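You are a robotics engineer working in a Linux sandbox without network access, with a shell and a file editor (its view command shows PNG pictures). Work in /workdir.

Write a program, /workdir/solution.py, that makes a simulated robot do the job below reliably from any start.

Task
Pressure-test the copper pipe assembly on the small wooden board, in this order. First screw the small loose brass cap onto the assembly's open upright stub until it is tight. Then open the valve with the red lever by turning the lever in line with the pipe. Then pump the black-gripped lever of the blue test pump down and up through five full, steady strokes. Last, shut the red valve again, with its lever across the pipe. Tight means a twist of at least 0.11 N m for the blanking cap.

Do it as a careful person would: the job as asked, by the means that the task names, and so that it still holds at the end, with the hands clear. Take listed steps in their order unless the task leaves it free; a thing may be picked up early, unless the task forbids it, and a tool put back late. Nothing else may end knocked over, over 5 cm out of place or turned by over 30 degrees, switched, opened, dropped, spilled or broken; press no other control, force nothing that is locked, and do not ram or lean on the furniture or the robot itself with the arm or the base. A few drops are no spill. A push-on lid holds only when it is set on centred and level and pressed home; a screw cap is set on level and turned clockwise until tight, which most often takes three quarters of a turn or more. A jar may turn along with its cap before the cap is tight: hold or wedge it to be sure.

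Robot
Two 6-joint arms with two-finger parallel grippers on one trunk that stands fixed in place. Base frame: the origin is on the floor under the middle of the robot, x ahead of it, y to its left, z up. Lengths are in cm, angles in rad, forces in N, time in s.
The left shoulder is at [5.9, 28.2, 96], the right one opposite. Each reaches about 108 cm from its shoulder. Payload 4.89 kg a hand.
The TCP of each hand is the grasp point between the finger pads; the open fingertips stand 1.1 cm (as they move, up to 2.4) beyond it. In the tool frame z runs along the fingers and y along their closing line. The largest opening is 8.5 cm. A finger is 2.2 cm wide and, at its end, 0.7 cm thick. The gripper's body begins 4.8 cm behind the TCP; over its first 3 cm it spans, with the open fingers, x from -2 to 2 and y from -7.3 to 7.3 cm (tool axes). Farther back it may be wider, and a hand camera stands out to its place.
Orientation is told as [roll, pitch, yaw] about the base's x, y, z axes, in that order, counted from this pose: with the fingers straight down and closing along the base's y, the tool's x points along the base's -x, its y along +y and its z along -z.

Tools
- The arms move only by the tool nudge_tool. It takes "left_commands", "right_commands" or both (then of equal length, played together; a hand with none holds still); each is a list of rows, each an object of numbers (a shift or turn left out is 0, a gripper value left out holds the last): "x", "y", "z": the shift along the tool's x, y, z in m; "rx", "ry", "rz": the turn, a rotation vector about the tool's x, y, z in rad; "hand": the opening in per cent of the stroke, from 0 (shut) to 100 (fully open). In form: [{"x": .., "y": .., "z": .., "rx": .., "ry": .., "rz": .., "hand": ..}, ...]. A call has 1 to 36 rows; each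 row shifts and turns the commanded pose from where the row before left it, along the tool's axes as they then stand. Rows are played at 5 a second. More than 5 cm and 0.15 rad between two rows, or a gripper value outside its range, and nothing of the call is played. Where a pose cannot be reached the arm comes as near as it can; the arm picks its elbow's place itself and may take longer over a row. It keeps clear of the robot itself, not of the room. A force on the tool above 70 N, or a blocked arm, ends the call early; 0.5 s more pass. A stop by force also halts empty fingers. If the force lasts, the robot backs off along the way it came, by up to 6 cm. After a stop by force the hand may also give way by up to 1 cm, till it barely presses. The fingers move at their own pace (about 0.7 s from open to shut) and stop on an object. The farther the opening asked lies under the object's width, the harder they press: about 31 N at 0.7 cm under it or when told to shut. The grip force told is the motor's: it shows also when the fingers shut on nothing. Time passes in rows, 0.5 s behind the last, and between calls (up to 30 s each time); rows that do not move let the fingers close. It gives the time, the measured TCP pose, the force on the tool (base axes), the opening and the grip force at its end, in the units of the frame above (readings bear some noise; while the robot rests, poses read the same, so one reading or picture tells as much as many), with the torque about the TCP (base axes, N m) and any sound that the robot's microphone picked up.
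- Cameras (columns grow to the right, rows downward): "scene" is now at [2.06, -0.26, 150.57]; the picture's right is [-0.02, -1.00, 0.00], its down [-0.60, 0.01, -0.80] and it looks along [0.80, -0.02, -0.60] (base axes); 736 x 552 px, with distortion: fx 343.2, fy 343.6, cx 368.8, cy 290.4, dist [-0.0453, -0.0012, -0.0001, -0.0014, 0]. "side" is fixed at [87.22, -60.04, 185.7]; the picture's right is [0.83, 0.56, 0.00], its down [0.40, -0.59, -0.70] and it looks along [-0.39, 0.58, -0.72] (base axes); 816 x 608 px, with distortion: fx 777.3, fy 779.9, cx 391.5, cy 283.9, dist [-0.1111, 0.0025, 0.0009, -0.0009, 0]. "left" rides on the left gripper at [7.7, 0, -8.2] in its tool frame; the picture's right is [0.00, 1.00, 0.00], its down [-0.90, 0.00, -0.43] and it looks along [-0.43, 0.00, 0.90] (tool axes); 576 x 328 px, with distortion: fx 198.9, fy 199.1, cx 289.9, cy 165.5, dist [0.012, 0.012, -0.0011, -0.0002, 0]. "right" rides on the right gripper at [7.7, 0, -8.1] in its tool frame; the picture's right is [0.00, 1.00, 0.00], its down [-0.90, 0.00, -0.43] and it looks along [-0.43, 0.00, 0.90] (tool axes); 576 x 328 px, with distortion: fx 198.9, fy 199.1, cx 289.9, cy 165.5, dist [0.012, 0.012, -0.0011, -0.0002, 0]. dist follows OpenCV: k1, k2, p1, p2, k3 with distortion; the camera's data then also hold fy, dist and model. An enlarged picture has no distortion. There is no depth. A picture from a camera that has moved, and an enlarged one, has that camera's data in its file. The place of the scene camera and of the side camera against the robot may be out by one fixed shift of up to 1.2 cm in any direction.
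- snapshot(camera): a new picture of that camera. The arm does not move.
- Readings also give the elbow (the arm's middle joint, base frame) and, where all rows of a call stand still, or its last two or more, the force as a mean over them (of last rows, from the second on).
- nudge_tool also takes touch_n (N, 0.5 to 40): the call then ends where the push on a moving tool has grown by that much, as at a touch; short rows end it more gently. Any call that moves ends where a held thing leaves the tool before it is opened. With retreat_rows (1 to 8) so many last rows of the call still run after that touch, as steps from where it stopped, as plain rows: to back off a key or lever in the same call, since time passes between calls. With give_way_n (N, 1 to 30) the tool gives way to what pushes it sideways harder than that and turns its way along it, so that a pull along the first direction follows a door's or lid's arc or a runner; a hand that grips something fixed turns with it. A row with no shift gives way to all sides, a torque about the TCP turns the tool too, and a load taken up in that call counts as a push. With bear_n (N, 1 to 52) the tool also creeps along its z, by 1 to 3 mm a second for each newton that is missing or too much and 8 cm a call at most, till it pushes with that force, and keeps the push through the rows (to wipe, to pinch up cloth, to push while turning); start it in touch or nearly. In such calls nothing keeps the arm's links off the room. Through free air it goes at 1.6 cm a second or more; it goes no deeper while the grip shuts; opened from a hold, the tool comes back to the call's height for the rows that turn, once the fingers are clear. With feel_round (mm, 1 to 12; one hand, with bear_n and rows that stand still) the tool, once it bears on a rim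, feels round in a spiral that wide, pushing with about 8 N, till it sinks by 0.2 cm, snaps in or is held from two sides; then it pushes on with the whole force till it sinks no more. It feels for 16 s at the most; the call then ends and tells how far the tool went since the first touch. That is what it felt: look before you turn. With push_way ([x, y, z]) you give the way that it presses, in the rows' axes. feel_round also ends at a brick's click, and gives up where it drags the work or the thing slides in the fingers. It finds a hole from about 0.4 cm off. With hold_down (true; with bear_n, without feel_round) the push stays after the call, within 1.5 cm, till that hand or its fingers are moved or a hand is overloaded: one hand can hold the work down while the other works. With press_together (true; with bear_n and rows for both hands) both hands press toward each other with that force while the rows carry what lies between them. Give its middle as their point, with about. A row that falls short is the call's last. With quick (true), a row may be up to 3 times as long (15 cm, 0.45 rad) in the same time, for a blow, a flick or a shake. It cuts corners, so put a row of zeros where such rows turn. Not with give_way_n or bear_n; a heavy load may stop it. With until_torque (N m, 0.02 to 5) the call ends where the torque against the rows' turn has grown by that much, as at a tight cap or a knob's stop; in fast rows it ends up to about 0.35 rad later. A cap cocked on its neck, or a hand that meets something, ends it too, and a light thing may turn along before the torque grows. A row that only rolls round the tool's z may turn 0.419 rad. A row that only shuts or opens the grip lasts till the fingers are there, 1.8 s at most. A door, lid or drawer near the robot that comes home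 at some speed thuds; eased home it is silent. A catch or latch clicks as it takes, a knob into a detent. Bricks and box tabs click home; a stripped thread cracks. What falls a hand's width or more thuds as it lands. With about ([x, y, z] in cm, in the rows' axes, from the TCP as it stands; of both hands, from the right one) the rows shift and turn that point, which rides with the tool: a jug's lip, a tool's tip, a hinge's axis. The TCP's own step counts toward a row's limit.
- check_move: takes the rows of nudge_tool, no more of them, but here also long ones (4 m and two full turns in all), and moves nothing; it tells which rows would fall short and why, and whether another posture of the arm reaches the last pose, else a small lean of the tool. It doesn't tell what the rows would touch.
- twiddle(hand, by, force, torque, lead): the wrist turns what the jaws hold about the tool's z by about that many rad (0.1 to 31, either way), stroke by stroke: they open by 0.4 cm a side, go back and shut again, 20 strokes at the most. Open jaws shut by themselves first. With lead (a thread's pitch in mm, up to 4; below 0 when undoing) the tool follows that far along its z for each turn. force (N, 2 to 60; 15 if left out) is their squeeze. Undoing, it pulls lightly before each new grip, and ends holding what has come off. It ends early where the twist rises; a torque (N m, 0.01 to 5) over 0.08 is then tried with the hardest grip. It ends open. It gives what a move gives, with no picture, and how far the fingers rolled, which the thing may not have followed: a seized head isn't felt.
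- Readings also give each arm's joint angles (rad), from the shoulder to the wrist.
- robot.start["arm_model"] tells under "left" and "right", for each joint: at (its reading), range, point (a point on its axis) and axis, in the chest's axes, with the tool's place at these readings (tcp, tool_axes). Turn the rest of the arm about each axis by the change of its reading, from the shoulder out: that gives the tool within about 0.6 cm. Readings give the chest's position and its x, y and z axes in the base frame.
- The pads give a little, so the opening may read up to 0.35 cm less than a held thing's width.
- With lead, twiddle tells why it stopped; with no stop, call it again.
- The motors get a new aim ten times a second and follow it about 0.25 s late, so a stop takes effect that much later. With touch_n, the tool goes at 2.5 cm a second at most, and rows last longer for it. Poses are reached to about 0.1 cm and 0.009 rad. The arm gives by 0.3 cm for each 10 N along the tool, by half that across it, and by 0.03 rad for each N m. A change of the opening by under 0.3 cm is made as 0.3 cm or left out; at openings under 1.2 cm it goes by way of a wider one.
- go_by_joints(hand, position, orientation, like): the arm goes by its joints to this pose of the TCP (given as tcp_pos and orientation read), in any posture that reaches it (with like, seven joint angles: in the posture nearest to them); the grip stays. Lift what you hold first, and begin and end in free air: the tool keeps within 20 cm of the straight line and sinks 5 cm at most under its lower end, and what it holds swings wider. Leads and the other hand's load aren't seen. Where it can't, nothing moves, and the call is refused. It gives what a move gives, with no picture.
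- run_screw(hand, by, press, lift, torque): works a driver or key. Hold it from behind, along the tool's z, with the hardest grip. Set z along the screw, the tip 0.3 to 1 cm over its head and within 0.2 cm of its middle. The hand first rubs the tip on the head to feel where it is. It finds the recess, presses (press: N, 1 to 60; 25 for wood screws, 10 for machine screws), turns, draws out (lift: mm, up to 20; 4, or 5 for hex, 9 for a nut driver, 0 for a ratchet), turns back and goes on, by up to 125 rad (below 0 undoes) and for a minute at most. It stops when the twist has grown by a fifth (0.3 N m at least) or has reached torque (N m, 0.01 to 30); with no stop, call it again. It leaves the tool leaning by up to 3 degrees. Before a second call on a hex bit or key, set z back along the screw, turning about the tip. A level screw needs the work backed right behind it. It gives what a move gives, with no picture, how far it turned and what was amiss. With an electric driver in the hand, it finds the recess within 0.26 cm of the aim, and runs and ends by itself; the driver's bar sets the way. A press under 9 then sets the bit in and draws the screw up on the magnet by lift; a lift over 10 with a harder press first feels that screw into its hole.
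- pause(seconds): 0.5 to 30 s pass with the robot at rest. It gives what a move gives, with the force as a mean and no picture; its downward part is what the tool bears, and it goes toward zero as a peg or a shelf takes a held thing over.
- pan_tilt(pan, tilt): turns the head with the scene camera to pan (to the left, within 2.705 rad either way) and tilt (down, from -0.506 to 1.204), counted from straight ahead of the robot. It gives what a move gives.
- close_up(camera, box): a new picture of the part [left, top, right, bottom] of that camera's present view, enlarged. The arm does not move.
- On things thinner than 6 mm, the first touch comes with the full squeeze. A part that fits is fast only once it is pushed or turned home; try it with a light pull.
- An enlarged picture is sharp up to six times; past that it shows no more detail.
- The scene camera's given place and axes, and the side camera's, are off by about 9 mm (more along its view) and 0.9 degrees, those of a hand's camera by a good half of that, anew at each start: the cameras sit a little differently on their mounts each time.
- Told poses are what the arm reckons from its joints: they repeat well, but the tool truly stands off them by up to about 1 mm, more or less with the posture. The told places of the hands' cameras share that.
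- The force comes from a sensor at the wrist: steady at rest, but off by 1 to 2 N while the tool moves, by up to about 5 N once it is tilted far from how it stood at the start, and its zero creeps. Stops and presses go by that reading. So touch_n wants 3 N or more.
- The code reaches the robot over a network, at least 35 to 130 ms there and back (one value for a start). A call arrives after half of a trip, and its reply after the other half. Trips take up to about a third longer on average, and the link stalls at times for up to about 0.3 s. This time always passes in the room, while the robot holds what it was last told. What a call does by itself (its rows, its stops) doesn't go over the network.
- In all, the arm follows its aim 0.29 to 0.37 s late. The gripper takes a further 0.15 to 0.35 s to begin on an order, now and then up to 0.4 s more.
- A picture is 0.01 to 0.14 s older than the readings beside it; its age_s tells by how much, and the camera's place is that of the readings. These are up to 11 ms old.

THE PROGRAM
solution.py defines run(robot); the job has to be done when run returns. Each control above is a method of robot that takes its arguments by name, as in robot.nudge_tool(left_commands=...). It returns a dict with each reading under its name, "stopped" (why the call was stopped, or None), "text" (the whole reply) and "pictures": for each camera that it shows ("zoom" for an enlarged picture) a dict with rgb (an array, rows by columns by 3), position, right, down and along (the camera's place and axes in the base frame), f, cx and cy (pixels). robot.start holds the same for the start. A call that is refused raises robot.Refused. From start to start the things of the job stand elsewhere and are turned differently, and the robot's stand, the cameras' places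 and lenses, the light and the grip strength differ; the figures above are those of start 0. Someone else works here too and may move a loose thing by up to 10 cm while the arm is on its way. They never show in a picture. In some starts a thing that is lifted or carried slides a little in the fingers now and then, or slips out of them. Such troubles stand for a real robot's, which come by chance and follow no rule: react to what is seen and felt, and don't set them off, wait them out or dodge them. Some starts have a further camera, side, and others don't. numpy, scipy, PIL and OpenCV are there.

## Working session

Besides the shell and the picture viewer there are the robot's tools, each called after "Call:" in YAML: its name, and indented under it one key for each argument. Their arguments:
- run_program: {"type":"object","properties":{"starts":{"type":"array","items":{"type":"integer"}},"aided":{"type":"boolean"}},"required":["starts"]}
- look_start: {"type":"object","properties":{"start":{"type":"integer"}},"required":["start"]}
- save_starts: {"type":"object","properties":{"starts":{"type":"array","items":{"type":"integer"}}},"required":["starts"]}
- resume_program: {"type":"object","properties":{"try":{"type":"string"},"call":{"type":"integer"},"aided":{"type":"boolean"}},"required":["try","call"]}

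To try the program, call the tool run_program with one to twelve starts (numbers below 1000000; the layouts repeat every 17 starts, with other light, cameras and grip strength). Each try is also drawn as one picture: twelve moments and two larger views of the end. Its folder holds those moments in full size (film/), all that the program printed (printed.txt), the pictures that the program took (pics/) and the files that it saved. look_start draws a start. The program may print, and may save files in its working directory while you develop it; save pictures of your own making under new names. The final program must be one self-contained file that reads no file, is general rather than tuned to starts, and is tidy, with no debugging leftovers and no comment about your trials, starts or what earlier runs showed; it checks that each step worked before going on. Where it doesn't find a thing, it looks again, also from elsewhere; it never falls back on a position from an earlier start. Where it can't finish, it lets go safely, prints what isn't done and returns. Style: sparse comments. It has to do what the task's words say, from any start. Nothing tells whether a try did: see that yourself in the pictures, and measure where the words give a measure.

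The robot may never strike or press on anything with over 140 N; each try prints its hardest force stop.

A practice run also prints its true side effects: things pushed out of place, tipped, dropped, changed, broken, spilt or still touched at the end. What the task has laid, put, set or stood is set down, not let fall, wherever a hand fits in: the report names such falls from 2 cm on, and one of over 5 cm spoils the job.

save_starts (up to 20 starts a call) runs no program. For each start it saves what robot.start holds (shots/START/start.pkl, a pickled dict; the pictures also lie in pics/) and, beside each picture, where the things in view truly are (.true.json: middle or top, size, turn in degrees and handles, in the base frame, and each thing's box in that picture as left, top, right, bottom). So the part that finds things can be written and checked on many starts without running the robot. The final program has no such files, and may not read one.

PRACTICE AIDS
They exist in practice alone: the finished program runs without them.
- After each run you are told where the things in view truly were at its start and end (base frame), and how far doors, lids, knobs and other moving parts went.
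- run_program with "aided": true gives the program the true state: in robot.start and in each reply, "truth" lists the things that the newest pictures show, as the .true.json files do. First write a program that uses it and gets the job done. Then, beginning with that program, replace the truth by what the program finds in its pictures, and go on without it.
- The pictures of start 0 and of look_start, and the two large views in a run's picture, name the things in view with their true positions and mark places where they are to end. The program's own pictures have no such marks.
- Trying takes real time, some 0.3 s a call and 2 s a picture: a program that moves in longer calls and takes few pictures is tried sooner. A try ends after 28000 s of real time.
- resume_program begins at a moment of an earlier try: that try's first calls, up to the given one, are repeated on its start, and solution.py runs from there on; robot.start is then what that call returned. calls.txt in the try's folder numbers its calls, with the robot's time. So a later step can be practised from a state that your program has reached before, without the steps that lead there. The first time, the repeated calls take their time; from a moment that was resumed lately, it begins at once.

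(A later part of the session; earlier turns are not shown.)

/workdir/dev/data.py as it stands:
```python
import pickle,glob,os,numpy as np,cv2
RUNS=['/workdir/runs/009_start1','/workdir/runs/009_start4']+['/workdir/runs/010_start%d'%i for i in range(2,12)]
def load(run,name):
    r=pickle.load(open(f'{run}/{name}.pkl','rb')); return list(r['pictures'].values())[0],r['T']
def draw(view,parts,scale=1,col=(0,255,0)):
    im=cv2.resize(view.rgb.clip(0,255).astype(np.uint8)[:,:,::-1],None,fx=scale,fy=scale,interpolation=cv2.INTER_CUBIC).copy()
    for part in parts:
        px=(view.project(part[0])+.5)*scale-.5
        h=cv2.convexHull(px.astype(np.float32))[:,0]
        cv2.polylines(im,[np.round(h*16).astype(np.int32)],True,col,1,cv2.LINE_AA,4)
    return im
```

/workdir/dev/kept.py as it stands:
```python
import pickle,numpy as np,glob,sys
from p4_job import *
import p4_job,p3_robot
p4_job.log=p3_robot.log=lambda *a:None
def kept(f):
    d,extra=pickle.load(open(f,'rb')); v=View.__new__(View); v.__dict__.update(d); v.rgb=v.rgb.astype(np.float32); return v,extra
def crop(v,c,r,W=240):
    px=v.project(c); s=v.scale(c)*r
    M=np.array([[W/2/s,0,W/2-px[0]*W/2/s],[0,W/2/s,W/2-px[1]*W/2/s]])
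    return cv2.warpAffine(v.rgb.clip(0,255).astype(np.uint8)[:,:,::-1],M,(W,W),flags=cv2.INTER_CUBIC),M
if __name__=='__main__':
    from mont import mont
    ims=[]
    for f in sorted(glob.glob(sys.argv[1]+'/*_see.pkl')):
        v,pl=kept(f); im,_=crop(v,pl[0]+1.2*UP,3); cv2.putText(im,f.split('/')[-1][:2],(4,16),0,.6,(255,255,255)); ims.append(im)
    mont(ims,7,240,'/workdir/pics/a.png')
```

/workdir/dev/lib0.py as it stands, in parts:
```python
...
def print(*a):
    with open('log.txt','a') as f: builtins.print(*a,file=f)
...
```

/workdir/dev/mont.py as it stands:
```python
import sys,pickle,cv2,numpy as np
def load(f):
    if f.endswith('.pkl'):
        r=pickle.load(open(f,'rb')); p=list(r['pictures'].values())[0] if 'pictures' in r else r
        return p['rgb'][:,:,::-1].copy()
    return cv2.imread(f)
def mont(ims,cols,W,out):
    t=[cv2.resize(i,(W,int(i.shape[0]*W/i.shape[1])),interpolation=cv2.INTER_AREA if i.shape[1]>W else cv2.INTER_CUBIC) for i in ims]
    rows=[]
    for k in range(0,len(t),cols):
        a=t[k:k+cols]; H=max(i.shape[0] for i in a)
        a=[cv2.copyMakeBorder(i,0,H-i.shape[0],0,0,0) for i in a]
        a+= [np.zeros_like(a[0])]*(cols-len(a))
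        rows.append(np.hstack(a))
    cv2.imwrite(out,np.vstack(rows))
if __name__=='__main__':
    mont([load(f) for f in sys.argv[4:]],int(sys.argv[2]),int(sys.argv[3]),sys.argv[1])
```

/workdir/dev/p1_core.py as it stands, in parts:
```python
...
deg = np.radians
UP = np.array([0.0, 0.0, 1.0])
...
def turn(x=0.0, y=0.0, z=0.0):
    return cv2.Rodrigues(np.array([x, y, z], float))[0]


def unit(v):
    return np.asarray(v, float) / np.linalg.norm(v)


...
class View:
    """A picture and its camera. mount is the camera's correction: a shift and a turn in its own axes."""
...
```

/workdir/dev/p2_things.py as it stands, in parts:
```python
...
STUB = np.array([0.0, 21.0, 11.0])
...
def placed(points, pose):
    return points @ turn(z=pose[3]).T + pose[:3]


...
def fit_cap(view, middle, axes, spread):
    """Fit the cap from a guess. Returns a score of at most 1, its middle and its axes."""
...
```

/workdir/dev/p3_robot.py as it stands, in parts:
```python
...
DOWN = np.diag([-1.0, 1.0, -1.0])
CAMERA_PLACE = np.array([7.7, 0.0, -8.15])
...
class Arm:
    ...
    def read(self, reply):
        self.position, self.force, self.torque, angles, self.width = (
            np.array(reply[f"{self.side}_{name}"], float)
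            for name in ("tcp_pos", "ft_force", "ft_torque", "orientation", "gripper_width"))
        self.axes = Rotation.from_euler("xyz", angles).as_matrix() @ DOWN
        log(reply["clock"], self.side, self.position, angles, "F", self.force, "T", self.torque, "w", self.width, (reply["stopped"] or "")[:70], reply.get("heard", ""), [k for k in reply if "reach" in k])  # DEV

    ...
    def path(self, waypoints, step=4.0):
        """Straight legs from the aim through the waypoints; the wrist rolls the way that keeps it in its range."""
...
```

View /workdir/pics/a.png

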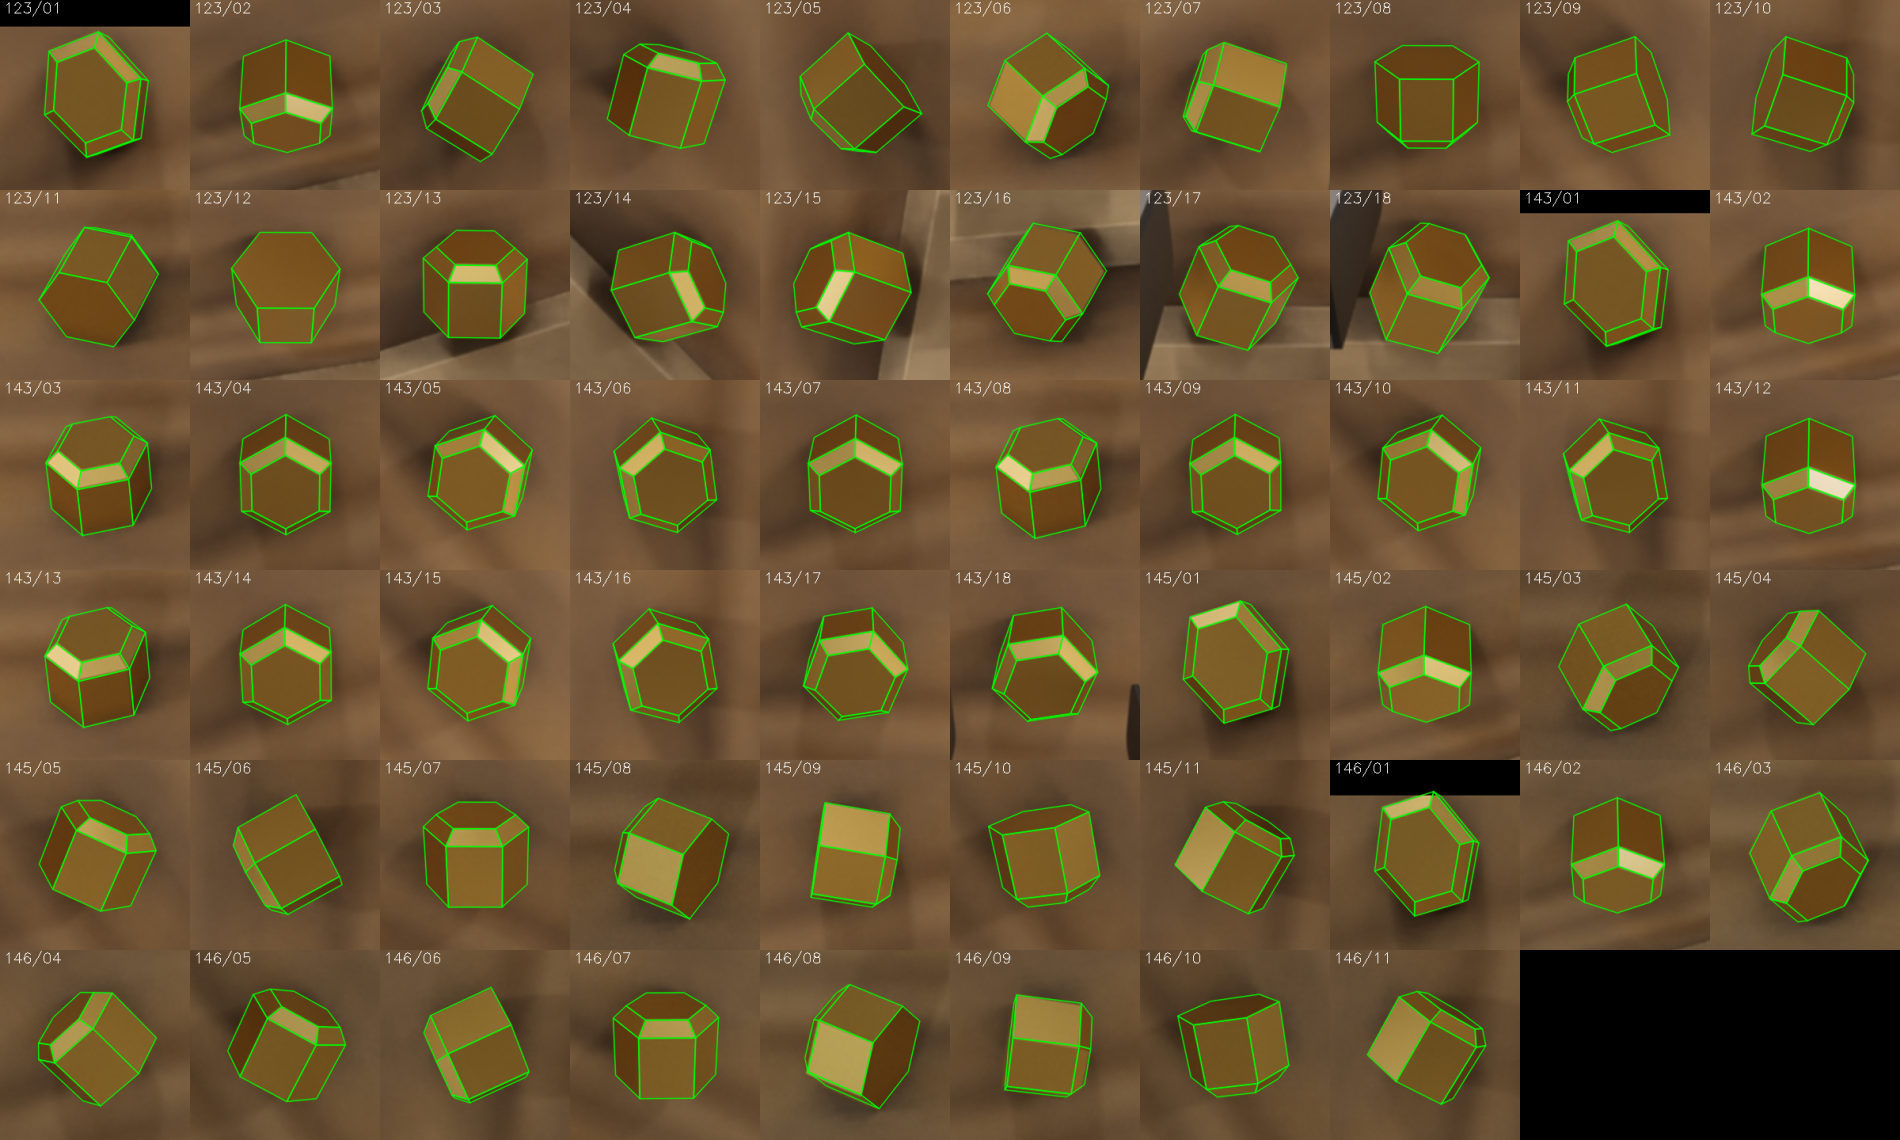

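```bash
cd /workdir/dev; cat t7.py; cat t6.py; cat calib.py; grep -n "h[0-9]\|'h'" collect.py | head; ls ../runs/010_start3; ls ../runs/011_start3; grep -v "^[0-9]" ../runs/011_start3/log.txt | cut -c1-200
```

```text
from p2_things import *
from data import *
import json,time
np.set_printoptions(precision=2,suppress=True,linewidth=220)
def test(p,T,tag):
    v=View(p,np.zeros(6)); t=time.time()
    a=find_assembly(v); t1=time.time()
    piv=np.array(T['test line valve']['pivot'])-[0,0,7.4]; pp=np.array(T['test pump lever']['pivot'])-[0,0,23.6]
    b=find_pump(v,90)
    print(tag,None if a is None else np.r_[a[:3]-piv,np.degrees(a[3:])],'pump',None if b is None else np.r_[b[:3]-pp,np.degrees(b[3:])],round(t1-t,2),round(time.time()-t1,2))
for s in range(17):
    st=pickle.load(open(f'../shots/{s}/start.pkl','rb'))
    j=json.load(open(f'../shots/{s}/pics/000_scene.true.json')); j=j if isinstance(j,list) else [x for x in j.values() if isinstance(x,list)][0]
    T={t['name']:t for t in j}
    test(st['pictures']['scene'],T,s)
for run in RUNS:
    for n in ('m0','p0'):
        p,T=load(run,n); test(p,T,n)
from p1_core import *
from data import *
from mont import mont
ims=[]
for run in (RUNS[0],RUNS[4],RUNS[7]):
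  for n in ('s1','m0','c1','s0'):
    v=View(load(run,n)[0],np.zeros(6)); L=np.log(v.rgb+4)
    b=L[...,1]-L[...,2]-0.7*(L[...,0]-L[...,1])
    ims.append(cv2.applyColorMap((b*255).clip(0,255).astype(np.uint8),cv2.COLORMAP_JET))
mont(ims,4,440,'/workdir/pics/b.png')
from p1_core import *
from data import *
LEV=rounded_box((-7.68,-.78,7.8),(-.25,.78,8.55),.25)
def model(x,board=True):
    parts=[(LEV@turn(z=x[4]).T,red),(LEV@turn(z=np.pi/2).T+[-5,11,0],blue),(ring(1.18,11,centre=(0,21)),None),(np.vstack([ring(1.18,11,centre=(0,21)),ring(1.18,8.5,centre=(0,21))]),None)]
    if board: parts+=[(box((-6,-8,0),(6,25,1.8)),None)]
    R=turn(z=x[3])
    return [(p@R.T+x[:3],c) for p,c in parts]
out={}
for run in RUNS:
    m=np.zeros(6); V=[]
    for n in ('m0','m1','m2','m3','t0','t1'):
        p,T=load(run,n); V.append(View(p,m))
    pose=np.array(T['test line valve']['pivot'])-[0,0,7.4]
    x0=np.r_[pose,0,0]
    x,q=fit(lambda x:model(x)[:2],x0,[2,2,2,.1,.05],V,[1.5,1.5,1,.6,.4],True)
    x,q=fit(model,x,[2,2,2,.1,.05],V,[.8,.6,.4,.3,.3,.2,.2,.15],True)
    out[run]=(m,x,x[:3]-pose)
pickle.dump(out,open('calib.pkl','wb'))
116:        b.nudge('left',[{'hand':0}]); b.show('left'); shot('h0','left',cube(cap,2.2))
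136:    b.go('left',stub+[0,0,8]); b.go('left',stub+[0,0,8],R0); shot('h4','left',cube(stub,4))
c0.pkl
c1.pkl
c2.pkl
c3.pkl
calls.txt
film
film.png
h0.pkl
h1.pkl
h2.pkl
h4.pkl
log.txt
m0.pkl
m1.pkl
m2.pkl
m3.pkl
p0.pkl
p1.pkl
p2.pkl
p3.pkl
p4.pkl
p5.pkl
pics
printed.txt
s0.pkl
s1.pkl
s2.pkl
solution.py
t0.pkl
t1.pkl
v0a.pkl
v0b.pkl
v1a.pkl
v1b.pkl
01_see.pkl
02_see.pkl
03_held.pkl
04_gauge.pkl
05_gauge.pkl
calls.txt
film
film.png
log.txt
pics
printed.txt
solution.py
rough [78.61 -2.69 88.41 -0.   -0.  ] [ 97.57 -36.48  88.    -0.01]
assembly [79.97 -2.14 90.1   0.    0.  ] [0.97 1.   0.83 0.85 0.92]
assembly [79.98 -2.15 90.02 -0.    0.  ] [0.65 0.67 0.64 0.86 0.91] [[0.96 0.94]
 [0.79 0.83]] [ 0.29  0.12  0.44  0.    0.   -0.  ]
see left 0.896 [66.02  4.9  91.24] [0. 0. 1.] 29.814 [array([0.9 , 0.54, 0.86])]
see left 0.974 [65.97  4.85 91.26] [-0. -0.  1.] -29.624 [array([0.97, 0.4 , 0.97])]
held 0.971 [-0.02  0.08  1.46] [ 79.95  18.76 104.22] [ 0.01 -0.02  1.  ]
touch True [0.01 0.02 0.02]
pull 8.9 0.0 [3.7 4.6 2.3]
twist -0.04
twist 0.42
pull 15.3 0.01 [-2.1  0.3  0.2]
seated 0.82 [-0.03  0.03  1.3 ] [-0. -0.  1.]
lever -1.0 -0.289 [[1.]]
lever 90.0 89.926 [[0.96]]
pump [ 98.04 -34.9   90.09   0.  ] [0.9  0.56 0.68 0.55 0.74] [-0.15 -0.08 -0.57 -0.    0.   -0.01]
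needle 408 [ 0.55 -0.65]
miss 0.109
miss 0.079
miss 0.122
miss 0.089
miss 0.11
miss 0.094
miss 0.134
miss 0.118
miss 0.152
miss 0.15
needle 429 [0.95 0.41]
lever 90.0 89.746 [[0.93]]
lever -1.0 -0.177 [[1.]]
```

```bash
cd /workdir/dev; sed -n 1,200p collect.py | cut -c1-220 | tail -75; cat ../runs/014_start3/log.txt | cut -c1-200 | sed -n 25,110p
```

```text
        R=leanR(h,t,*lean)@RZ(np.radians(yaw))@R0
        b.go(h,t+rng.normal(0,.3,3)-R@(AIM*d+CAM),R,hand=hand)
    piv=np.array(T['test line valve']['pivot']); pp=np.array(T['test pump lever']['pivot']); ph=np.array(T['test pump lever']['handles'][0])
    stub=piv+[0,21,3.6]; mid=piv+[-2,10,0]
    shot('s0','scene'); 
    shot('s1','scene',cube(mid+[-4,0,-3],16,20,4))
    shot('s2','scene',cube(pp+[-15,0,-5],18,10,17))
    man=cube(mid,7,13,2)
    view('left',mid+[-4,0,0],32,0,(10,0)); shot('m0','left')
    view('left',mid,26,0,(30,0)); shot('m1','left',man)
    view('left',mid,26,-60,(15,0)); shot('m2','left',man)
    view('left',mid,26,60,(20,0)); shot('m3','left',man)
    for k,y in enumerate((90,-90)):
        b.go('left',stub+[0,0,6],RZ(np.radians(y))@R0); shot('t%d'%k,'left',cube(stub,3))
    for k in range(4):
        b.go('left',stub+[-8,-8,9],R0); shot('c0','left')
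        cap=np.array(T['blanking cap']['centre']); cy=(T['blanking cap']['yaw']+30+30)%60-30
        if abs(cy+30)<1: cy=30
        G=RZ(np.radians(cy))@R0
        b.go('left',cap+[0,0,14],G); shot('c1','left',cube(cap,5))
        if np.linalg.norm(cap-T['blanking cap']['centre'])>.3: continue
        b.go('left',cap+[0,0,6],G,hand=65); shot('c2','left',cube(cap,3))
        if np.linalg.norm(cap-T['blanking cap']['centre'])>.3: continue
        b.go('left',cap+[0,0,1.6],G,step=2); shot('c3','left',cube(cap,2.2))
        if np.linalg.norm(cap-T['blanking cap']['centre'])>.3: continue
        b.nudge('left',[{'hand':0}]); b.show('left'); shot('h0','left',cube(cap,2.2))
        G2=RZ(np.radians(120))@R0; lost=False
        for j,(q,Q) in enumerate(((cap+[0,0,3.6],G),(np.array([cap[0],stub[1],cap[2]+3.6]),G),(np.array([cap[0],stub[1],stub[2]+5]),G),(stub+[0,0,5],G),(stub+[0,0,5],G2))):
            b.go('left',q,Q,step=2); upd(b.last)
            if b.last['stopped'] or b.last['left_gripper_width']<2: lost=True; break
            if j in(2,4): shot('h%d'%(j//2),'left',cube(b.pose('left')[0]-[0,0,1.6],2.2))
        if lost:
            b.nudge('left',[{'hand':100}]); b.go('left',[*b.pose('left')[0][:2],110]); shot('lost%d'%k,'scene'); shot('lostz%d'%k,'scene',cube(T['blanking cap']['centre'],6))
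            if T['blanking cap']['tilt']>10: return
            continue
        break
    off=np.array(T['blanking cap']['centre'])-b.pose('left')[0]; off[2]=0
    b.go('left',stub-off+[0,0,5],G2)
    b.go('left',stub-off+[0,0,1],G2,step=0.3,touch_n=4); upd(b.last)
    for k in range(4):
        b.nudge('left',[{'rz':np.pi/15}]*20,bear_n=6,until_torque=0.25); b.show('left'); st=b.last['stopped']; upd(b.last)
        b.nudge('left',[{'hand':55,'z':-0.002}])
        if st: break
        b.nudge('left',[{'rz':-np.pi/9}]*12); b.nudge('left',[{'hand':0}])
    b.cmd['left']=b.pose('left')
    b.go('left',stub+[0,0,8]); b.go('left',stub+[0,0,8],R0); shot('h4','left',cube(stub,4))
    def vp(a,side=0): return piv+RZ(a)@[-5,side,0]+[0,0,2.5],leanR('left',piv,12)@RZ(a)@R0
    def valve(a0,a1,name):
        sg=np.sign(a1-a0)
        p,R=vp(np.radians(a0)); b.go('left',p-6*R[:,2],R,hand=30); b.cmd['left']=b.pose('left'); shot(name+'a','left',cube(piv,8,8,1))
        b.go('left',p,R,step=2); gap=(b.last['left_gripper_width']-1.6)/2
        b.nudge('left',b.rows(p,R,[vp(np.radians(a),-sg*gap) for a in np.linspace(a0,a1-sg*8,16)[1:]])); b.show('left')
        p,R=b.cmd['left']
        b.nudge('left',b.rows(p,R,[vp(np.radians(a),-sg*gap) for a in np.linspace(a1-sg*8,a1+sg*8,13)[1:]]),touch_n=6); b.show('left')
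        p,R=vp(np.radians(a1)); b.go('left',p,R); b.go('left',p-6*R[:,2],R); shot(name+'b','left',cube(piv,8,8,1)); print('valve',T['test line valve']['now'])
    valve(0,90,'v0')
    b.go('left',[55,28,120],R0)
    lev=np.vstack([cube(ph+[-6,0,2.5],2),cube(pp,3)]); t=ph+[6,0,-2.5]
    view('right',t,30,0,(25,0)); shot('p0','right'); shot('p3','right',lev)
    view('right',t,26,-50,(35,-35)); shot('p1','right',lev)
    view('right',t,26,50,(35,35)); shot('p2','right',lev)
    GP=RY(-np.radians(10))@R0
    def hp(a):
        Q=RY(-a); return pp+Q@(ph-pp),Q@GP
    b.go('right',ph-7*GP[:,2],GP,hand=80); b.cmd['right']=b.pose('right')
    b.go('right',ph,GP,step=2); b.nudge('right',[{'hand':0}]); b.show('right')
    for k in range(5):
        for a0,a1 in ((0,30.5),(30.5,0)):
            p,R=b.cmd['right']
            u=np.linspace(0,1,(13,17,21,26,31)[k])[1:]; u=u**3*(10-15*u+6*u*u)
            b.nudge('right',b.rows(p,R,[hp(np.radians(a0+(a1-a0)*x)) for x in u])); b.show('right')
    b.nudge('right',[{'hand':80}]); b.go('right',ph-7*GP[:,2],GP); shot('p4','right',lev); b.go('right',[45,-28,140],R0)
    shot('p5','scene',cube(pp+[0,0,4],5))
    valve(90,0,'v1')
    b.go('left',[55,28,120],R0)
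see left 0.937 [65.97  4.87 91.28] [-0.  0.  1.] 29.444 [array([0.94, 0.49, 0.91])]
hover [([66.0, 5.0, 91.2], 180.0, 0)]
39.4 left [65.34  5.3  92.78] [-0.   -0.44 -0.53] F [0.6 0.4 0.2] T [-0.06  0.05 -0.05] w 4.71   []
40.8 left [65.33  5.29 92.79] [-0.   -0.44 -0.53] F [0.1 0.2 0. ] T [-0.04 -0.04 -0.03] w 2.76   []
42.5 left [65.28  5.23 96.26] [ 0.   -0.24 -0.53] F [ 0.4  0.1 -0.6] T [-0.02  0.03 -0.02] w 0.0 stopped in row 5 (left hand): the held thing left the tool; the comman  []
43.5 left [65.29  5.22 96.26] [ 0.   -0.24 -0.53] F [ 0.5  0.1 -0.5] T [-0.02  0.02 -0.03] w 0.0   []
45.0 left [65.29  5.22 96.26] [ 0.   -0.24 -0.53] F [ 0.4  0.3 -0.3] T [-0.04  0.02 -0.03] w 4.71   []
46.2 left [ 64.27   5.8  101.15] [ 0.   -0.24 -0.53] F [ 0.6 -0.1 -0.2] T [-0.01  0.1  -0.04] w 4.71   []
47.3 left [ 64.27   5.83 105.74] [ 0.   -0.24 -0.53] F [ 0.3  0.1 -0.5] T [-0.01  0.   -0.02] w 4.71   []
50.3 left [ 43.94  34.21 136.03] [-0.  0.  0.] F [ 0.   0.1 -0.1] T [-0.01 -0.04  0.01] w 4.71   []
see scene 0.892 [62.79  3.92 91.18] [0. 0. 1.] 38.234 [array([0.89, 0.73, 0.86])]
54.3 left [ 62.12   6.38 114.68] [ 0.01 -0.17 -0.38] F [0.  0.  0.3] T [ 0.   -0.04  0.01] w 8.51   []
55.4 left [ 62.13   6.38 114.69] [ 0.   -0.18 -0.38] F [-0.2  0.7 -0.1] T [-0.11 -0.05  0.  ] w 8.51   []
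see left 0.976 [65.67  4.72 91.11] [ 0. -0. -1.] 38.374 [array([0.94, 0.54, 0.98])]
look [([65.7, 4.8, 91.2], -171.0, 0)]
58.8 left [ 64.51   7.44 107.1 ] [-0.16 -0.05  0.86] F [-0.2 -0.2  0.7] T [ 0.02 -0.03  0.01] w 8.51   []
59.8 left [ 64.5    7.47 107.12] [-0.16 -0.05  0.85] F [0.1 0.3 0.4] T [-0.03  0.    0.  ] w 8.51   []
see left 0.948 [65.71  4.69 91.27] [-0. -0.  1.] -21.497 [array([0.95, 0.47, 0.89])]
look [([65.7, 4.8, 91.2], -171.0, 0)]
65.0 left [ 63.82   2.85 103.25] [ 0.17 -0.06 -1.59] F [-0.2  0.2  0.2] T [-0.03 -0.02 -0.01] w 8.51   []
66.1 left [ 63.81   2.86 103.27] [ 0.17 -0.06 -1.59] F [0.1 0.1 0.3] T [ 0.    0.   -0.01] w 8.51   []
see left 0.953 [65.74  4.71 91.02] [ 0. -0. -1.] 38.69 [array([0.92, 0.39, 0.95])]
look [([65.7, 4.8, 91.2], -171.0, 0)]
69.6 left [ 65.73   4.73 105.72] [-0.   -0.   -0.37] F [-0.7 -0.4  0.5] T [ 0.07 -0.11  0.01] w 4.71   []
70.6 left [ 65.75   4.73 105.69] [-0.   -0.   -0.37] F [-0.5 -0.1  0.1] T [ 0.03 -0.09  0.  ] w 4.71   []
71.7 left [65.7   4.73 98.28] [-0.   -0.   -0.37] F [0.  0.1 0.5] T [-0.01 -0.03  0.01] w 4.71   []
see left 0.926 [65.69  4.69 90.98] [ 0. -0. -1.] 38.407 [array([0.91, 0.4 , 0.93])]
hover [([65.7, 4.8, 91.2], -171.0, 0)]
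75.3 left [65.71  4.73 92.21] [-0.   -0.   -0.37] F [0.  0.2 0.3] T [-0.01 -0.02  0.01] w 4.71   []
77.4 left [65.73  4.73 92.38] [ 0.   -0.   -0.37] F [0.1 1.6 2.4] T [ 0.   -0.02 -0.01] w 2.76   []
79.8 left [65.95  4.92 94.06] [-0.   -0.   -0.34] F [0.3 0.  0. ] T [0.   0.03 0.04] w 2.76   []
81.8 left [65.99  4.89 92.52] [ 0.   -0.   -0.34] F [0.  0.5 1.4] T [-0.08 -0.04  0.01] w 2.76 stopped in row 7 (left hand): the force on the tool changed by as much  []
82.9 left [65.99  4.89 92.52] [ 0.   -0.   -0.34] F [-0.2  0.1  0.3] T [-0.02 -0.1   0.02] w 2.76   []
84.2 left [65.99  4.89 92.52] [ 0.   -0.   -0.34] F [-0.2  0.   0.6] T [-0.01 -0.06  0.  ] w 4.67   []
85.2 left [65.94  4.92 97.52] [-0.   -0.   -0.34] F [-0.1  0.5 -0.2] T [-0.05 -0.02  0.01] w 4.67   []
86.5 left [ 66.03   4.89 105.71] [-0.   -0.   -0.34] F [-0.3  0.   0. ] T [ 0.   -0.07  0.  ] w 4.67   []
89.6 left [ 43.99  34.18 136.07] [0. 0. 0.] F [ 0.  -0.7  0.1] T [0.11 0.   0.  ] w 4.67   []
see scene 0.883 [62.97  4.01 91.18] [0. 0. 1.] 41.821 [array([0.88, 0.71, 0.85])]
93.5 left [ 62.12   6.4  114.67] [-0.   -0.17 -0.37] F [-0.3  0.1  0.3] T [-0.05 -0.05  0.02] w 8.51   []
94.6 left [ 62.16   6.42 114.7 ] [-0.01 -0.17 -0.36] F [ 0.   0.2 -0.3] T [-0.04 -0.02  0.01] w 8.51   []
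see left 0.995 [65.87  4.83 91.09] [ 0. -0. -1.] -19.52 [array([0.93, 0.45, 1.  ])]
look [([65.9, 4.9, 91.2], -169.0, 0)]
98.0 left [ 64.57   7.54 107.12] [-0.16 -0.07  0.85] F [0.  0.  0.4] T [ 0.   -0.02  0.01] w 8.51   []
99.0 left [ 64.58   7.52 107.12] [-0.16 -0.07  0.85] F [-0.1  0.  -0.1] T [ 0.   -0.05  0.01] w 8.51   []
see left 0.965 [65.93  4.82 91.27] [-0. -0.  1.] 40.414 [array([0.97, 0.46, 0.9 ])]
look [([65.9, 4.9, 91.2], -169.0, 0)]
104.3 left [ 63.84   2.89 103.39] [ 0.17 -0.06 -1.6 ] F [0.  0.4 0.1] T [-0.06 -0.03 -0.02] w 8.51   []
105.3 left [ 63.84   2.89 103.4 ] [ 0.17 -0.06 -1.6 ] F [-0.2  0.5  0.1] T [-0.07 -0.05 -0.01] w 8.51   []
see left 0.95 [65.94  4.8  91.02] [ 0. -0. -1.] 40.719 [array([0.92, 0.44, 0.95])]
look [([65.9, 4.9, 91.2], -169.0, 0)]
108.8 left [ 62.84   5.92 105.73] [-0.01 -0.44 -0.34] F [ 0.5 -0.3 -0.4] T [ 0.03 -0.01 -0.01] w 4.71   []
109.9 left [ 62.84   5.91 105.71] [-0.   -0.44 -0.34] F [ 0.4 -0.4 -0.3] T [ 0.05 -0.01  0.01] w 4.71   []
110.9 left [62.9   5.92 97.98] [-0.   -0.44 -0.34] F [0.3 0.5 0.3] T [-0.08  0.03 -0.06] w 4.71   []
see left 0.946 [65.91  4.79 91.29] [-0. -0.  1.] 40.533 [array([0.95, 0.57, 0.89])]
hover [([65.9, 4.9, 91.2], -169.0, 0)]
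114.8 left [65.26  5.03 92.57] [-0.   -0.44 -0.34] F [0.1 0.1 0.6] T [ 0.    0.01 -0.02] w 4.71   []
116.7 left [65.24  5.08 92.63] [-0.   -0.44 -0.34] F [0.4 0.4 1.8] T [ 0.03 -0.05 -0.01] w 2.76   []
118.6 left [65.2   5.06 96.06] [-0.   -0.07 -0.34] F [0.  0.1 0.1] T [-0.01 -0.02  0.  ] w 0.0 stopped in row 7 (left hand): the held thing left the tool; the comman  []
119.6 left [65.2   5.05 96.06] [-0.   -0.07 -0.34] F [-0.1  0.   0. ] T [ 0.01 -0.04 -0.01] w 0.0   []
121.1 left [65.2   5.05 96.06] [-0.   -0.07 -0.34] F [0.  0.  0.1] T [-0.01 -0.03  0.  ] w 4.71   []
122.2 left [ 64.87   5.18 101.  ] [-0.   -0.07 -0.34] F [ 0.1  0.5 -0.7] T [-0.06 -0.02 -0.02] w 4.71   []
123.3 left [ 64.84   5.17 105.74] [-0.   -0.07 -0.34] F [-0.1  0.1 -0.2] T [ 0.   -0.06 -0.01] w 4.71   []
126.3 left [ 43.9   34.13 136.05] [-0. -0. -0.] F [-0.1  0.3  0. ] T [-0.05 -0.03  0.  ] w 4.71   []
see scene 0.902 [62.89  3.96 91.19] [0. 0. 1.] -17.676 [array([0.9 , 0.7 , 0.85])]
130.3 left [ 62.09   6.33 114.67] [-0.   -0.17 -0.37] F [0.  0.4 0.3] T [-0.03 -0.04 -0.02] w 8.51   []
131.5 left [ 62.11   6.35 114.69] [-0.   -0.17 -0.37] F [-0.1 -0.1  0.1] T [ 0.03 -0.05 -0.01] w 8.51   []
see left 0.981 [65.8   4.78 91.11] [ 0. -0. -1.] 40.396 [array([0.92, 0.42, 0.98])]
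look [([65.9, 4.8, 91.2], -170.0, 0)]
134.9 left [ 64.58   7.55 107.15] [-0.17 -0.06  0.85] F [-0.3  0.   0.3] T [ 0.   -0.08  0.01] w 8.51   []
135.9 left [ 64.56   7.5  107.15] [-0.16 -0.06  0.85] F [-0.2  0.   0.1] T [ 0.   -0.06 -0.01] w 8.51   []
see left 0.963 [65.83  4.73 91.26] [-0. -0.  1.] -19.597 [array([0.96, 0.47, 0.91])]
look [([65.9, 4.8, 91.2], -170.0, 0)]
141.1 left [ 63.82   2.91 103.21] [ 0.17 -0.06 -1.6 ] F [-0.4  0.5  0.3] T [-0.06 -0.07 -0.02] w 8.51   []
142.1 left [ 63.82   2.91 103.22] [ 0.17 -0.06 -1.6 ] F [-0.2  0.8  0.4] T [-0.08 -0.04 -0.03] w 8.51   []
see left 0.96 [65.86  4.74 91.  ] [ 0. -0. -1.] 40.48 [array([0.93, 0.46, 0.96])]
look [([65.9, 4.8, 91.2], -170.0, 0)]
146.8 left [65.9   4.73 98.58] [0. 0. 0.] F [-0.4  0.2  0.5] T [-0.03 -0.09  0.02] w 4.71   []
147.8 left [65.9   4.73 98.59] [0. 0. 0.] F [-0.3  0.3  0.6] T [-0.05 -0.07  0.01] w 4.71   []
see left 0.968 [65.85  4.72 91.28] [-0. -0.  1.] -19.469 [array([0.97, 0.44, 0.97])]
149.4 left [65.89  4.73 95.64] [0. 0. 0.] F [-0.6  0.1  0.4] T [ 0.   -0.11  0.01] w 4.71   []
150.5 left [65.9   4.74 95.63] [0. 0. 0.] F [-0.4  0.2  0.6] T [-0.01 -0.07  0.02] w 4.71   []
see left 0.971 [65.79  4.7  90.97] [ 0.  0. -1.] 40.429 [array([0.96, 0.65, 0.97])]
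152.2 left [ 65.92   4.76 105.58] [ 0. -0.  0.] F [-0.4  0.  -0.6] T [-0.01 -0.1   0.  ] w 4.71   []
155.3 left [ 43.91  34.21 135.91] [-0. -0.  0.] F [0.1 0.1 0.2] T [ 0.   -0.02  0.  ] w 4.71   []
```

```bash
cd /workdir/dev; cat > t9.py <<'E'
from kept import *
from data import *
from mont import mont
from t8 import draw as drawcap
np.set_printoptions(precision=2,suppress=True,linewidth=220)
cal=pickle.load(open('calib.pkl','rb')); ims=[]
for run in RUNS:
    m,x,d=cal[run]
    for n in ('h1','h2','h4'):
        if not os.path.exists(f'{run}/{n}.pkl'): continue
        r=pickle.load(open(f'{run}/{n}.pkl','rb')); p,T=load(run,n); v=View(p,m); c=T['blanking cap']
        if n=='h4':
            stub=placed(STUB,x)
            fits=[fit_cap(v,stub+1.2*UP,turn(z=deg(yaw)),[0.1,0.1,0.3,0.05,0.05,0.3]) for yaw in (0,20,40)]
            s,mid,ax=max(fits,key=lambda i:i[0]); print(run[-6:],n,'%.2f'%s,mid-stub,ax[:,2],np.array(c['centre'])-stub+d)
        else:
            pos=np.array(r['left_tcp_pos']); A=Rotation.from_euler('xyz',r['left_orientation']).as_matrix()@DOWN
            mid0=pos+1.4*A[:,2]; ax0=A@DOWN
            fits=[fit_cap(v,mid0+sl*A[:,2],turn(*deg(t)*A[:,1])@ax0,[.3,.3,.3,.08,.08,.08]) for sl in (0,.5,1,1.5) for t in (0,-15,15)]
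            s,mid,ax=max(fits,key=lambda i:i[0]); print(run[-6:],n,'%.2f'%s,'err',mid-c['centre']-d,'off',(mid-pos)@A,(np.array(c['centre'])+d-pos)@A,ax[:,2],c['tilt'])
        ims.append(drawcap(v,mid,ax,mid))
mont(ims,9,200,'/workdir/pics/a.png')
E
python t9.py
```

```text
Traceback (most recent call last):
  File "/workdir/dev/t9.py", line 17, in <module>
    pos=np.array(r['left_tcp_pos']); A=Rotation.from_euler('xyz',r['left_orientation']).as_matrix()@DOWN
                 ~^^^^^^^^^^^^^^^^
KeyError: 'left_tcp_pos'
```

View /workdir/pics/a.png

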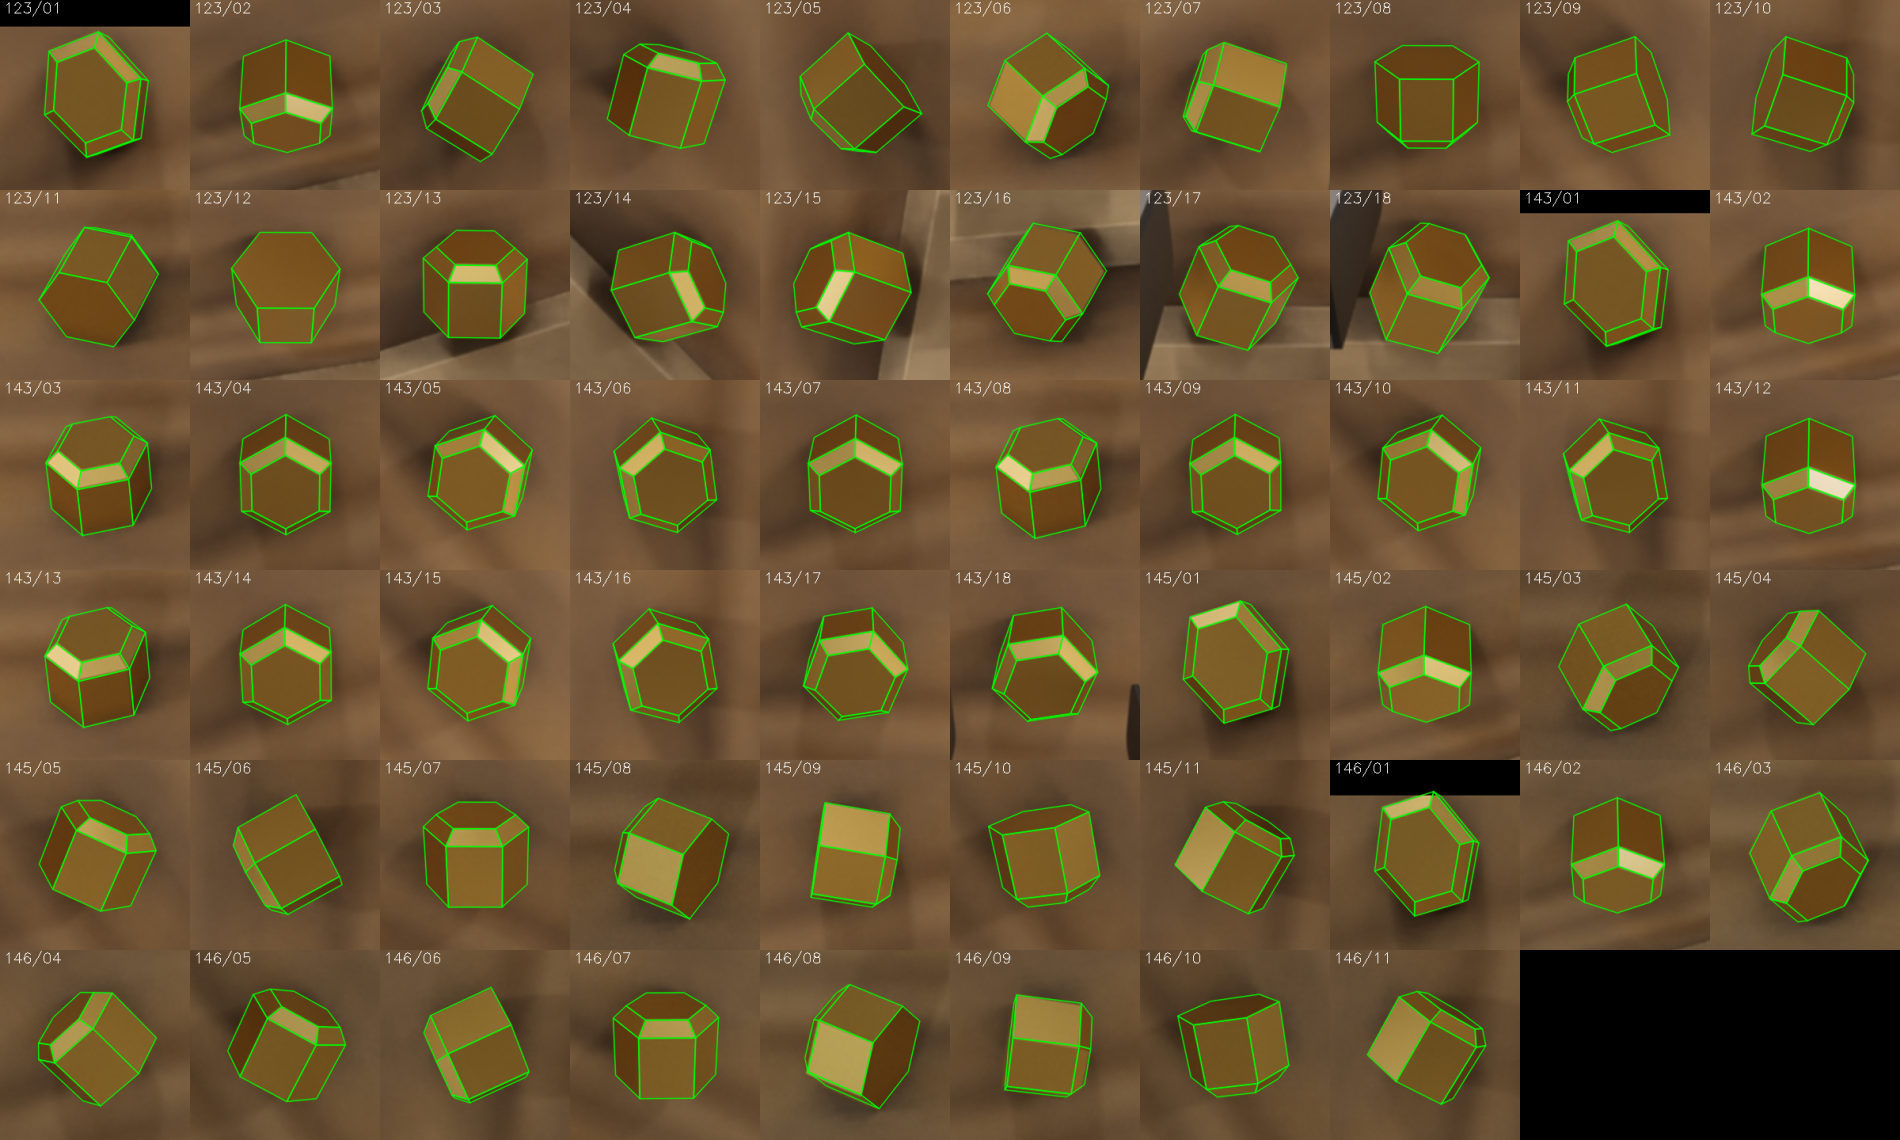

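```bash
cd /workdir/dev; python -c "
import pickle; r=pickle.load(open('../runs/010_start3/h1.pkl','rb')); print({k:(v if k not in ('pictures','T','text','truth') else '') for k,v in r.items()})"; grep -n "def shot" -A8 collect.py
```

```text
{'stopped': None, 'text': '', '2.26 times; it has an f, cx and cy of its own': '', 'truth': '', 'pictures': '', 'T': ''}
73:    def shot(name,cam,pts=None,m=1.15):
74-        if pts is None:
75-            r=robot.snapshot(camera=cam); base[cam]=r['pictures'][cam]
76-        else:
77-            p=dict(base[cam]); H,W=p['rgb'].shape[:2]
78-            if cam in('left','right'):
79-                q,R=b.pose(cam); p.update(position=q+R@CAM,right=R@[0,1,0],down=R@[-.903,0,-.43],along=R@[-.43,0,.903])
80-            uv=proj(p,pts); c=(uv.min(0)+uv.max(0))/2; w=min(W,max(np.ptp(uv[:,0])*m,np.ptp(uv[:,1])*m*W/H,W/6)); h=w*H/W
81-            l=np.clip(c[0]-w/2,0,W-w); t=np.clip(c[1]-h/2,0,H-h)
```

```bash
cd /workdir/dev; python - <<'E'
s=open('t9.py').read()
s=s.replace("""pos=np.array(r['left_tcp_pos']); A=Rotation.from_euler('xyz',r['left_orientation']).as_matrix()@DOWN""","""A=v.told_axes@np.column_stack([[0,1,0],unit([-.903,0,-.43]),unit([-.43,0,.903])]).T; pos=v.told_origin-A@CAMERA_PLACE""")
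open('t9.py','w').write(s)
E
python t9.py
```

```text
start1 h1 0.82 err [ 0.08  0.11 -0.04] off [-0.06  0.02  1.61] [ 0.06 -0.03  1.56] [-0.02 -0.01  1.  ] 0
start1 h2 0.65 err [-0.05  0.08 -0.06] off [-0.01  0.01  1.56] [ 0.06 -0.04  1.5 ] [-0.01 -0.    1.  ] 0
start1 h4 0.80 [0.01 0.03 1.25] [0.01 0.   1.  ] [-0.   0.   1.2]
start4 h1 0.82 err [ 0.05 -0.   -0.03] off [0.09 0.01 1.56] [ 0.14 -0.01  1.53] [0.   0.01 1.  ] 1
start4 h2 0.62 err [ 0.02  0.07 -0.05] off [0.07 0.01 1.58] [0.13 0.03 1.53] [-0.01 -0.    1.  ] 1
start4 h4 0.85 [0.02 0.   1.28] [ 0.01 -0.    1.  ] [-0.03  0.    1.3 ]
start2 h1 0.82 err [ 0.06  0.08 -0.08] off [ 0.01 -0.    1.62] [ 0.1  -0.04  1.53] [-0.02  0.    1.  ] 1
start2 h2 0.70 err [ 0.   -0.02 -0.09] off [0.03 0.   1.6 ] [ 0.01 -0.01  1.51] [-0.01 -0.03  1.  ] 1
start2 h4 0.79 [-0.04 -0.03  1.26] [ 0. -0.  1.] [-0.01  0.    1.2 ]
start3 h1 0.82 err [ 0.02  0.07 -0.  ] off [ 0.01 -0.    1.83] [ 0.06 -0.05  1.83] [-0.   -0.01  1.  ] 0
start3 h2 0.70 err [-0.04  0.04  0.03] off [-0.01 -0.01  1.84] [ 0.05 -0.02  1.86] [ 0.01 -0.02  1.  ] 0
start3 h4 0.77 [-0.01  0.03  1.3 ] [ 0. -0.  1.] [-0.01  0.    1.2 ]
start4 h1 0.83 err [ 0.05  0.04 -0.04] off [-0.01 -0.    1.66] [ 0.05 -0.01  1.61] [-0.01 -0.01  1.  ] 0
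start4 h2 0.71 err [-0.02  0.07 -0.01] off [-0.01 -0.    1.65] [0.06 0.02 1.64] [ 0.01 -0.01  1.  ] 0
start4 h4 0.77 [-0.03  0.01  1.25] [ 0.01 -0.    1.  ] [-0.06  0.    1.2 ]
start5 h1 0.81 err [ 0.2   0.08 -0.16] off [-0.1  -0.03  1.64] [0.1  0.01 1.47] [-0.02 -0.    1.  ] 0
start5 h2 0.73 err [-0.01  0.1  -0.11] off [-0.11 -0.02  1.63] [-0.01  0.02  1.52] [ 0.01 -0.02  1.  ] 0
start5 h4 0.84 [-0.02  0.    1.3 ] [ 0. -0.  1.] [-0.08  0.    1.2 ]
start6 h1 0.82 err [ 0.02  0.07 -0.09] off [-0.03  0.01  1.62] [ 0.02 -0.04  1.53] [-0.  0.  1.] 0
start6 h2 0.67 err [ 0.    0.06 -0.03] off [0.01 0.   1.56] [0.07 0.04 1.54] [ 0.   -0.01  1.  ] 0
start6 h4 0.76 [-0.02  0.    1.26] [0. 0. 1.] [-0.01  0.    1.2 ]
start7 h1 0.83 err [0.03 0.01 0.02] off [-0.05 -0.01  1.59] [-0.03 -0.    1.62] [-0.01 -0.01  1.  ] 0
start7 h2 0.72 err [-0.02 -0.    0.03] off [ 0.   -0.02  1.71] [ 0.01 -0.04  1.74] [ 0.01 -0.01  1.  ] 0
start7 h4 0.78 [-0.02 -0.01  1.33] [0.   0.01 1.  ] [0.03 0.   1.2 ]
start8 h1 0.81 err [ 0.09 -0.04 -0.02] off [-0.06  0.    2.87] [-0.01  0.08  2.85] [0.03 0.02 1.  ] 2
start8 h2 0.75 err [ 0.12 -0.02  0.08] off [-0.06 -0.    2.86] [-0.13  0.09  2.94] [-0.02  0.03  1.  ] 2
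start8 h4 0.78 [-0.04  0.04  1.31] [ 0.   -0.01  1.  ] [-0.06  0.    1.2 ]
start9 h1 0.84 err [ 0.01  0.05 -0.09] off [0.04 0.01 1.63] [ 0.08 -0.03  1.55] [-0.01 -0.    1.  ] 0
start9 h2 0.70 err [-0.07 -0.01  0.01] off [0.08 0.01 1.59] [ 0.1  -0.05  1.6 ] [ 0.01 -0.    1.  ] 0
start9 h4 0.86 [-0.03 -0.    1.12] [ 0.03 -0.01  1.  ] [0.03 0.   1.2 ]
tart10 h1 0.77 err [-0.04 -0.02 -0.02] off [-0.1   0.01  1.58] [-0.14 -0.    1.56] [-0.01 -0.01  1.  ] 0
tart10 h2 0.67 err [-0.09 -0.01  0.03] off [-0.06 -0.    1.54] [-0.03 -0.09  1.58] [-0.   -0.01  1.  ] 0
tart10 h4 0.77 [-0.   -0.01  1.29] [ 0. -0.  1.] [0.03 0.   1.2 ]
tart11 h1 0.74 err [ 0.06  0.08 -0.04] off [-0.09  0.01  1.59] [ 0.01 -0.02  1.55] [-0.01 -0.    1.  ] 0
tart11 h2 0.64 err [-0.01  0.03 -0.01] off [-0.03  0.01  1.53] [-0.    0.02  1.52] [ 0. -0.  1.] 0
tart11 h4 0.82 [-0.02 -0.    1.3 ] [0. 0. 1.] [-0.02  0.    1.2 ]
```

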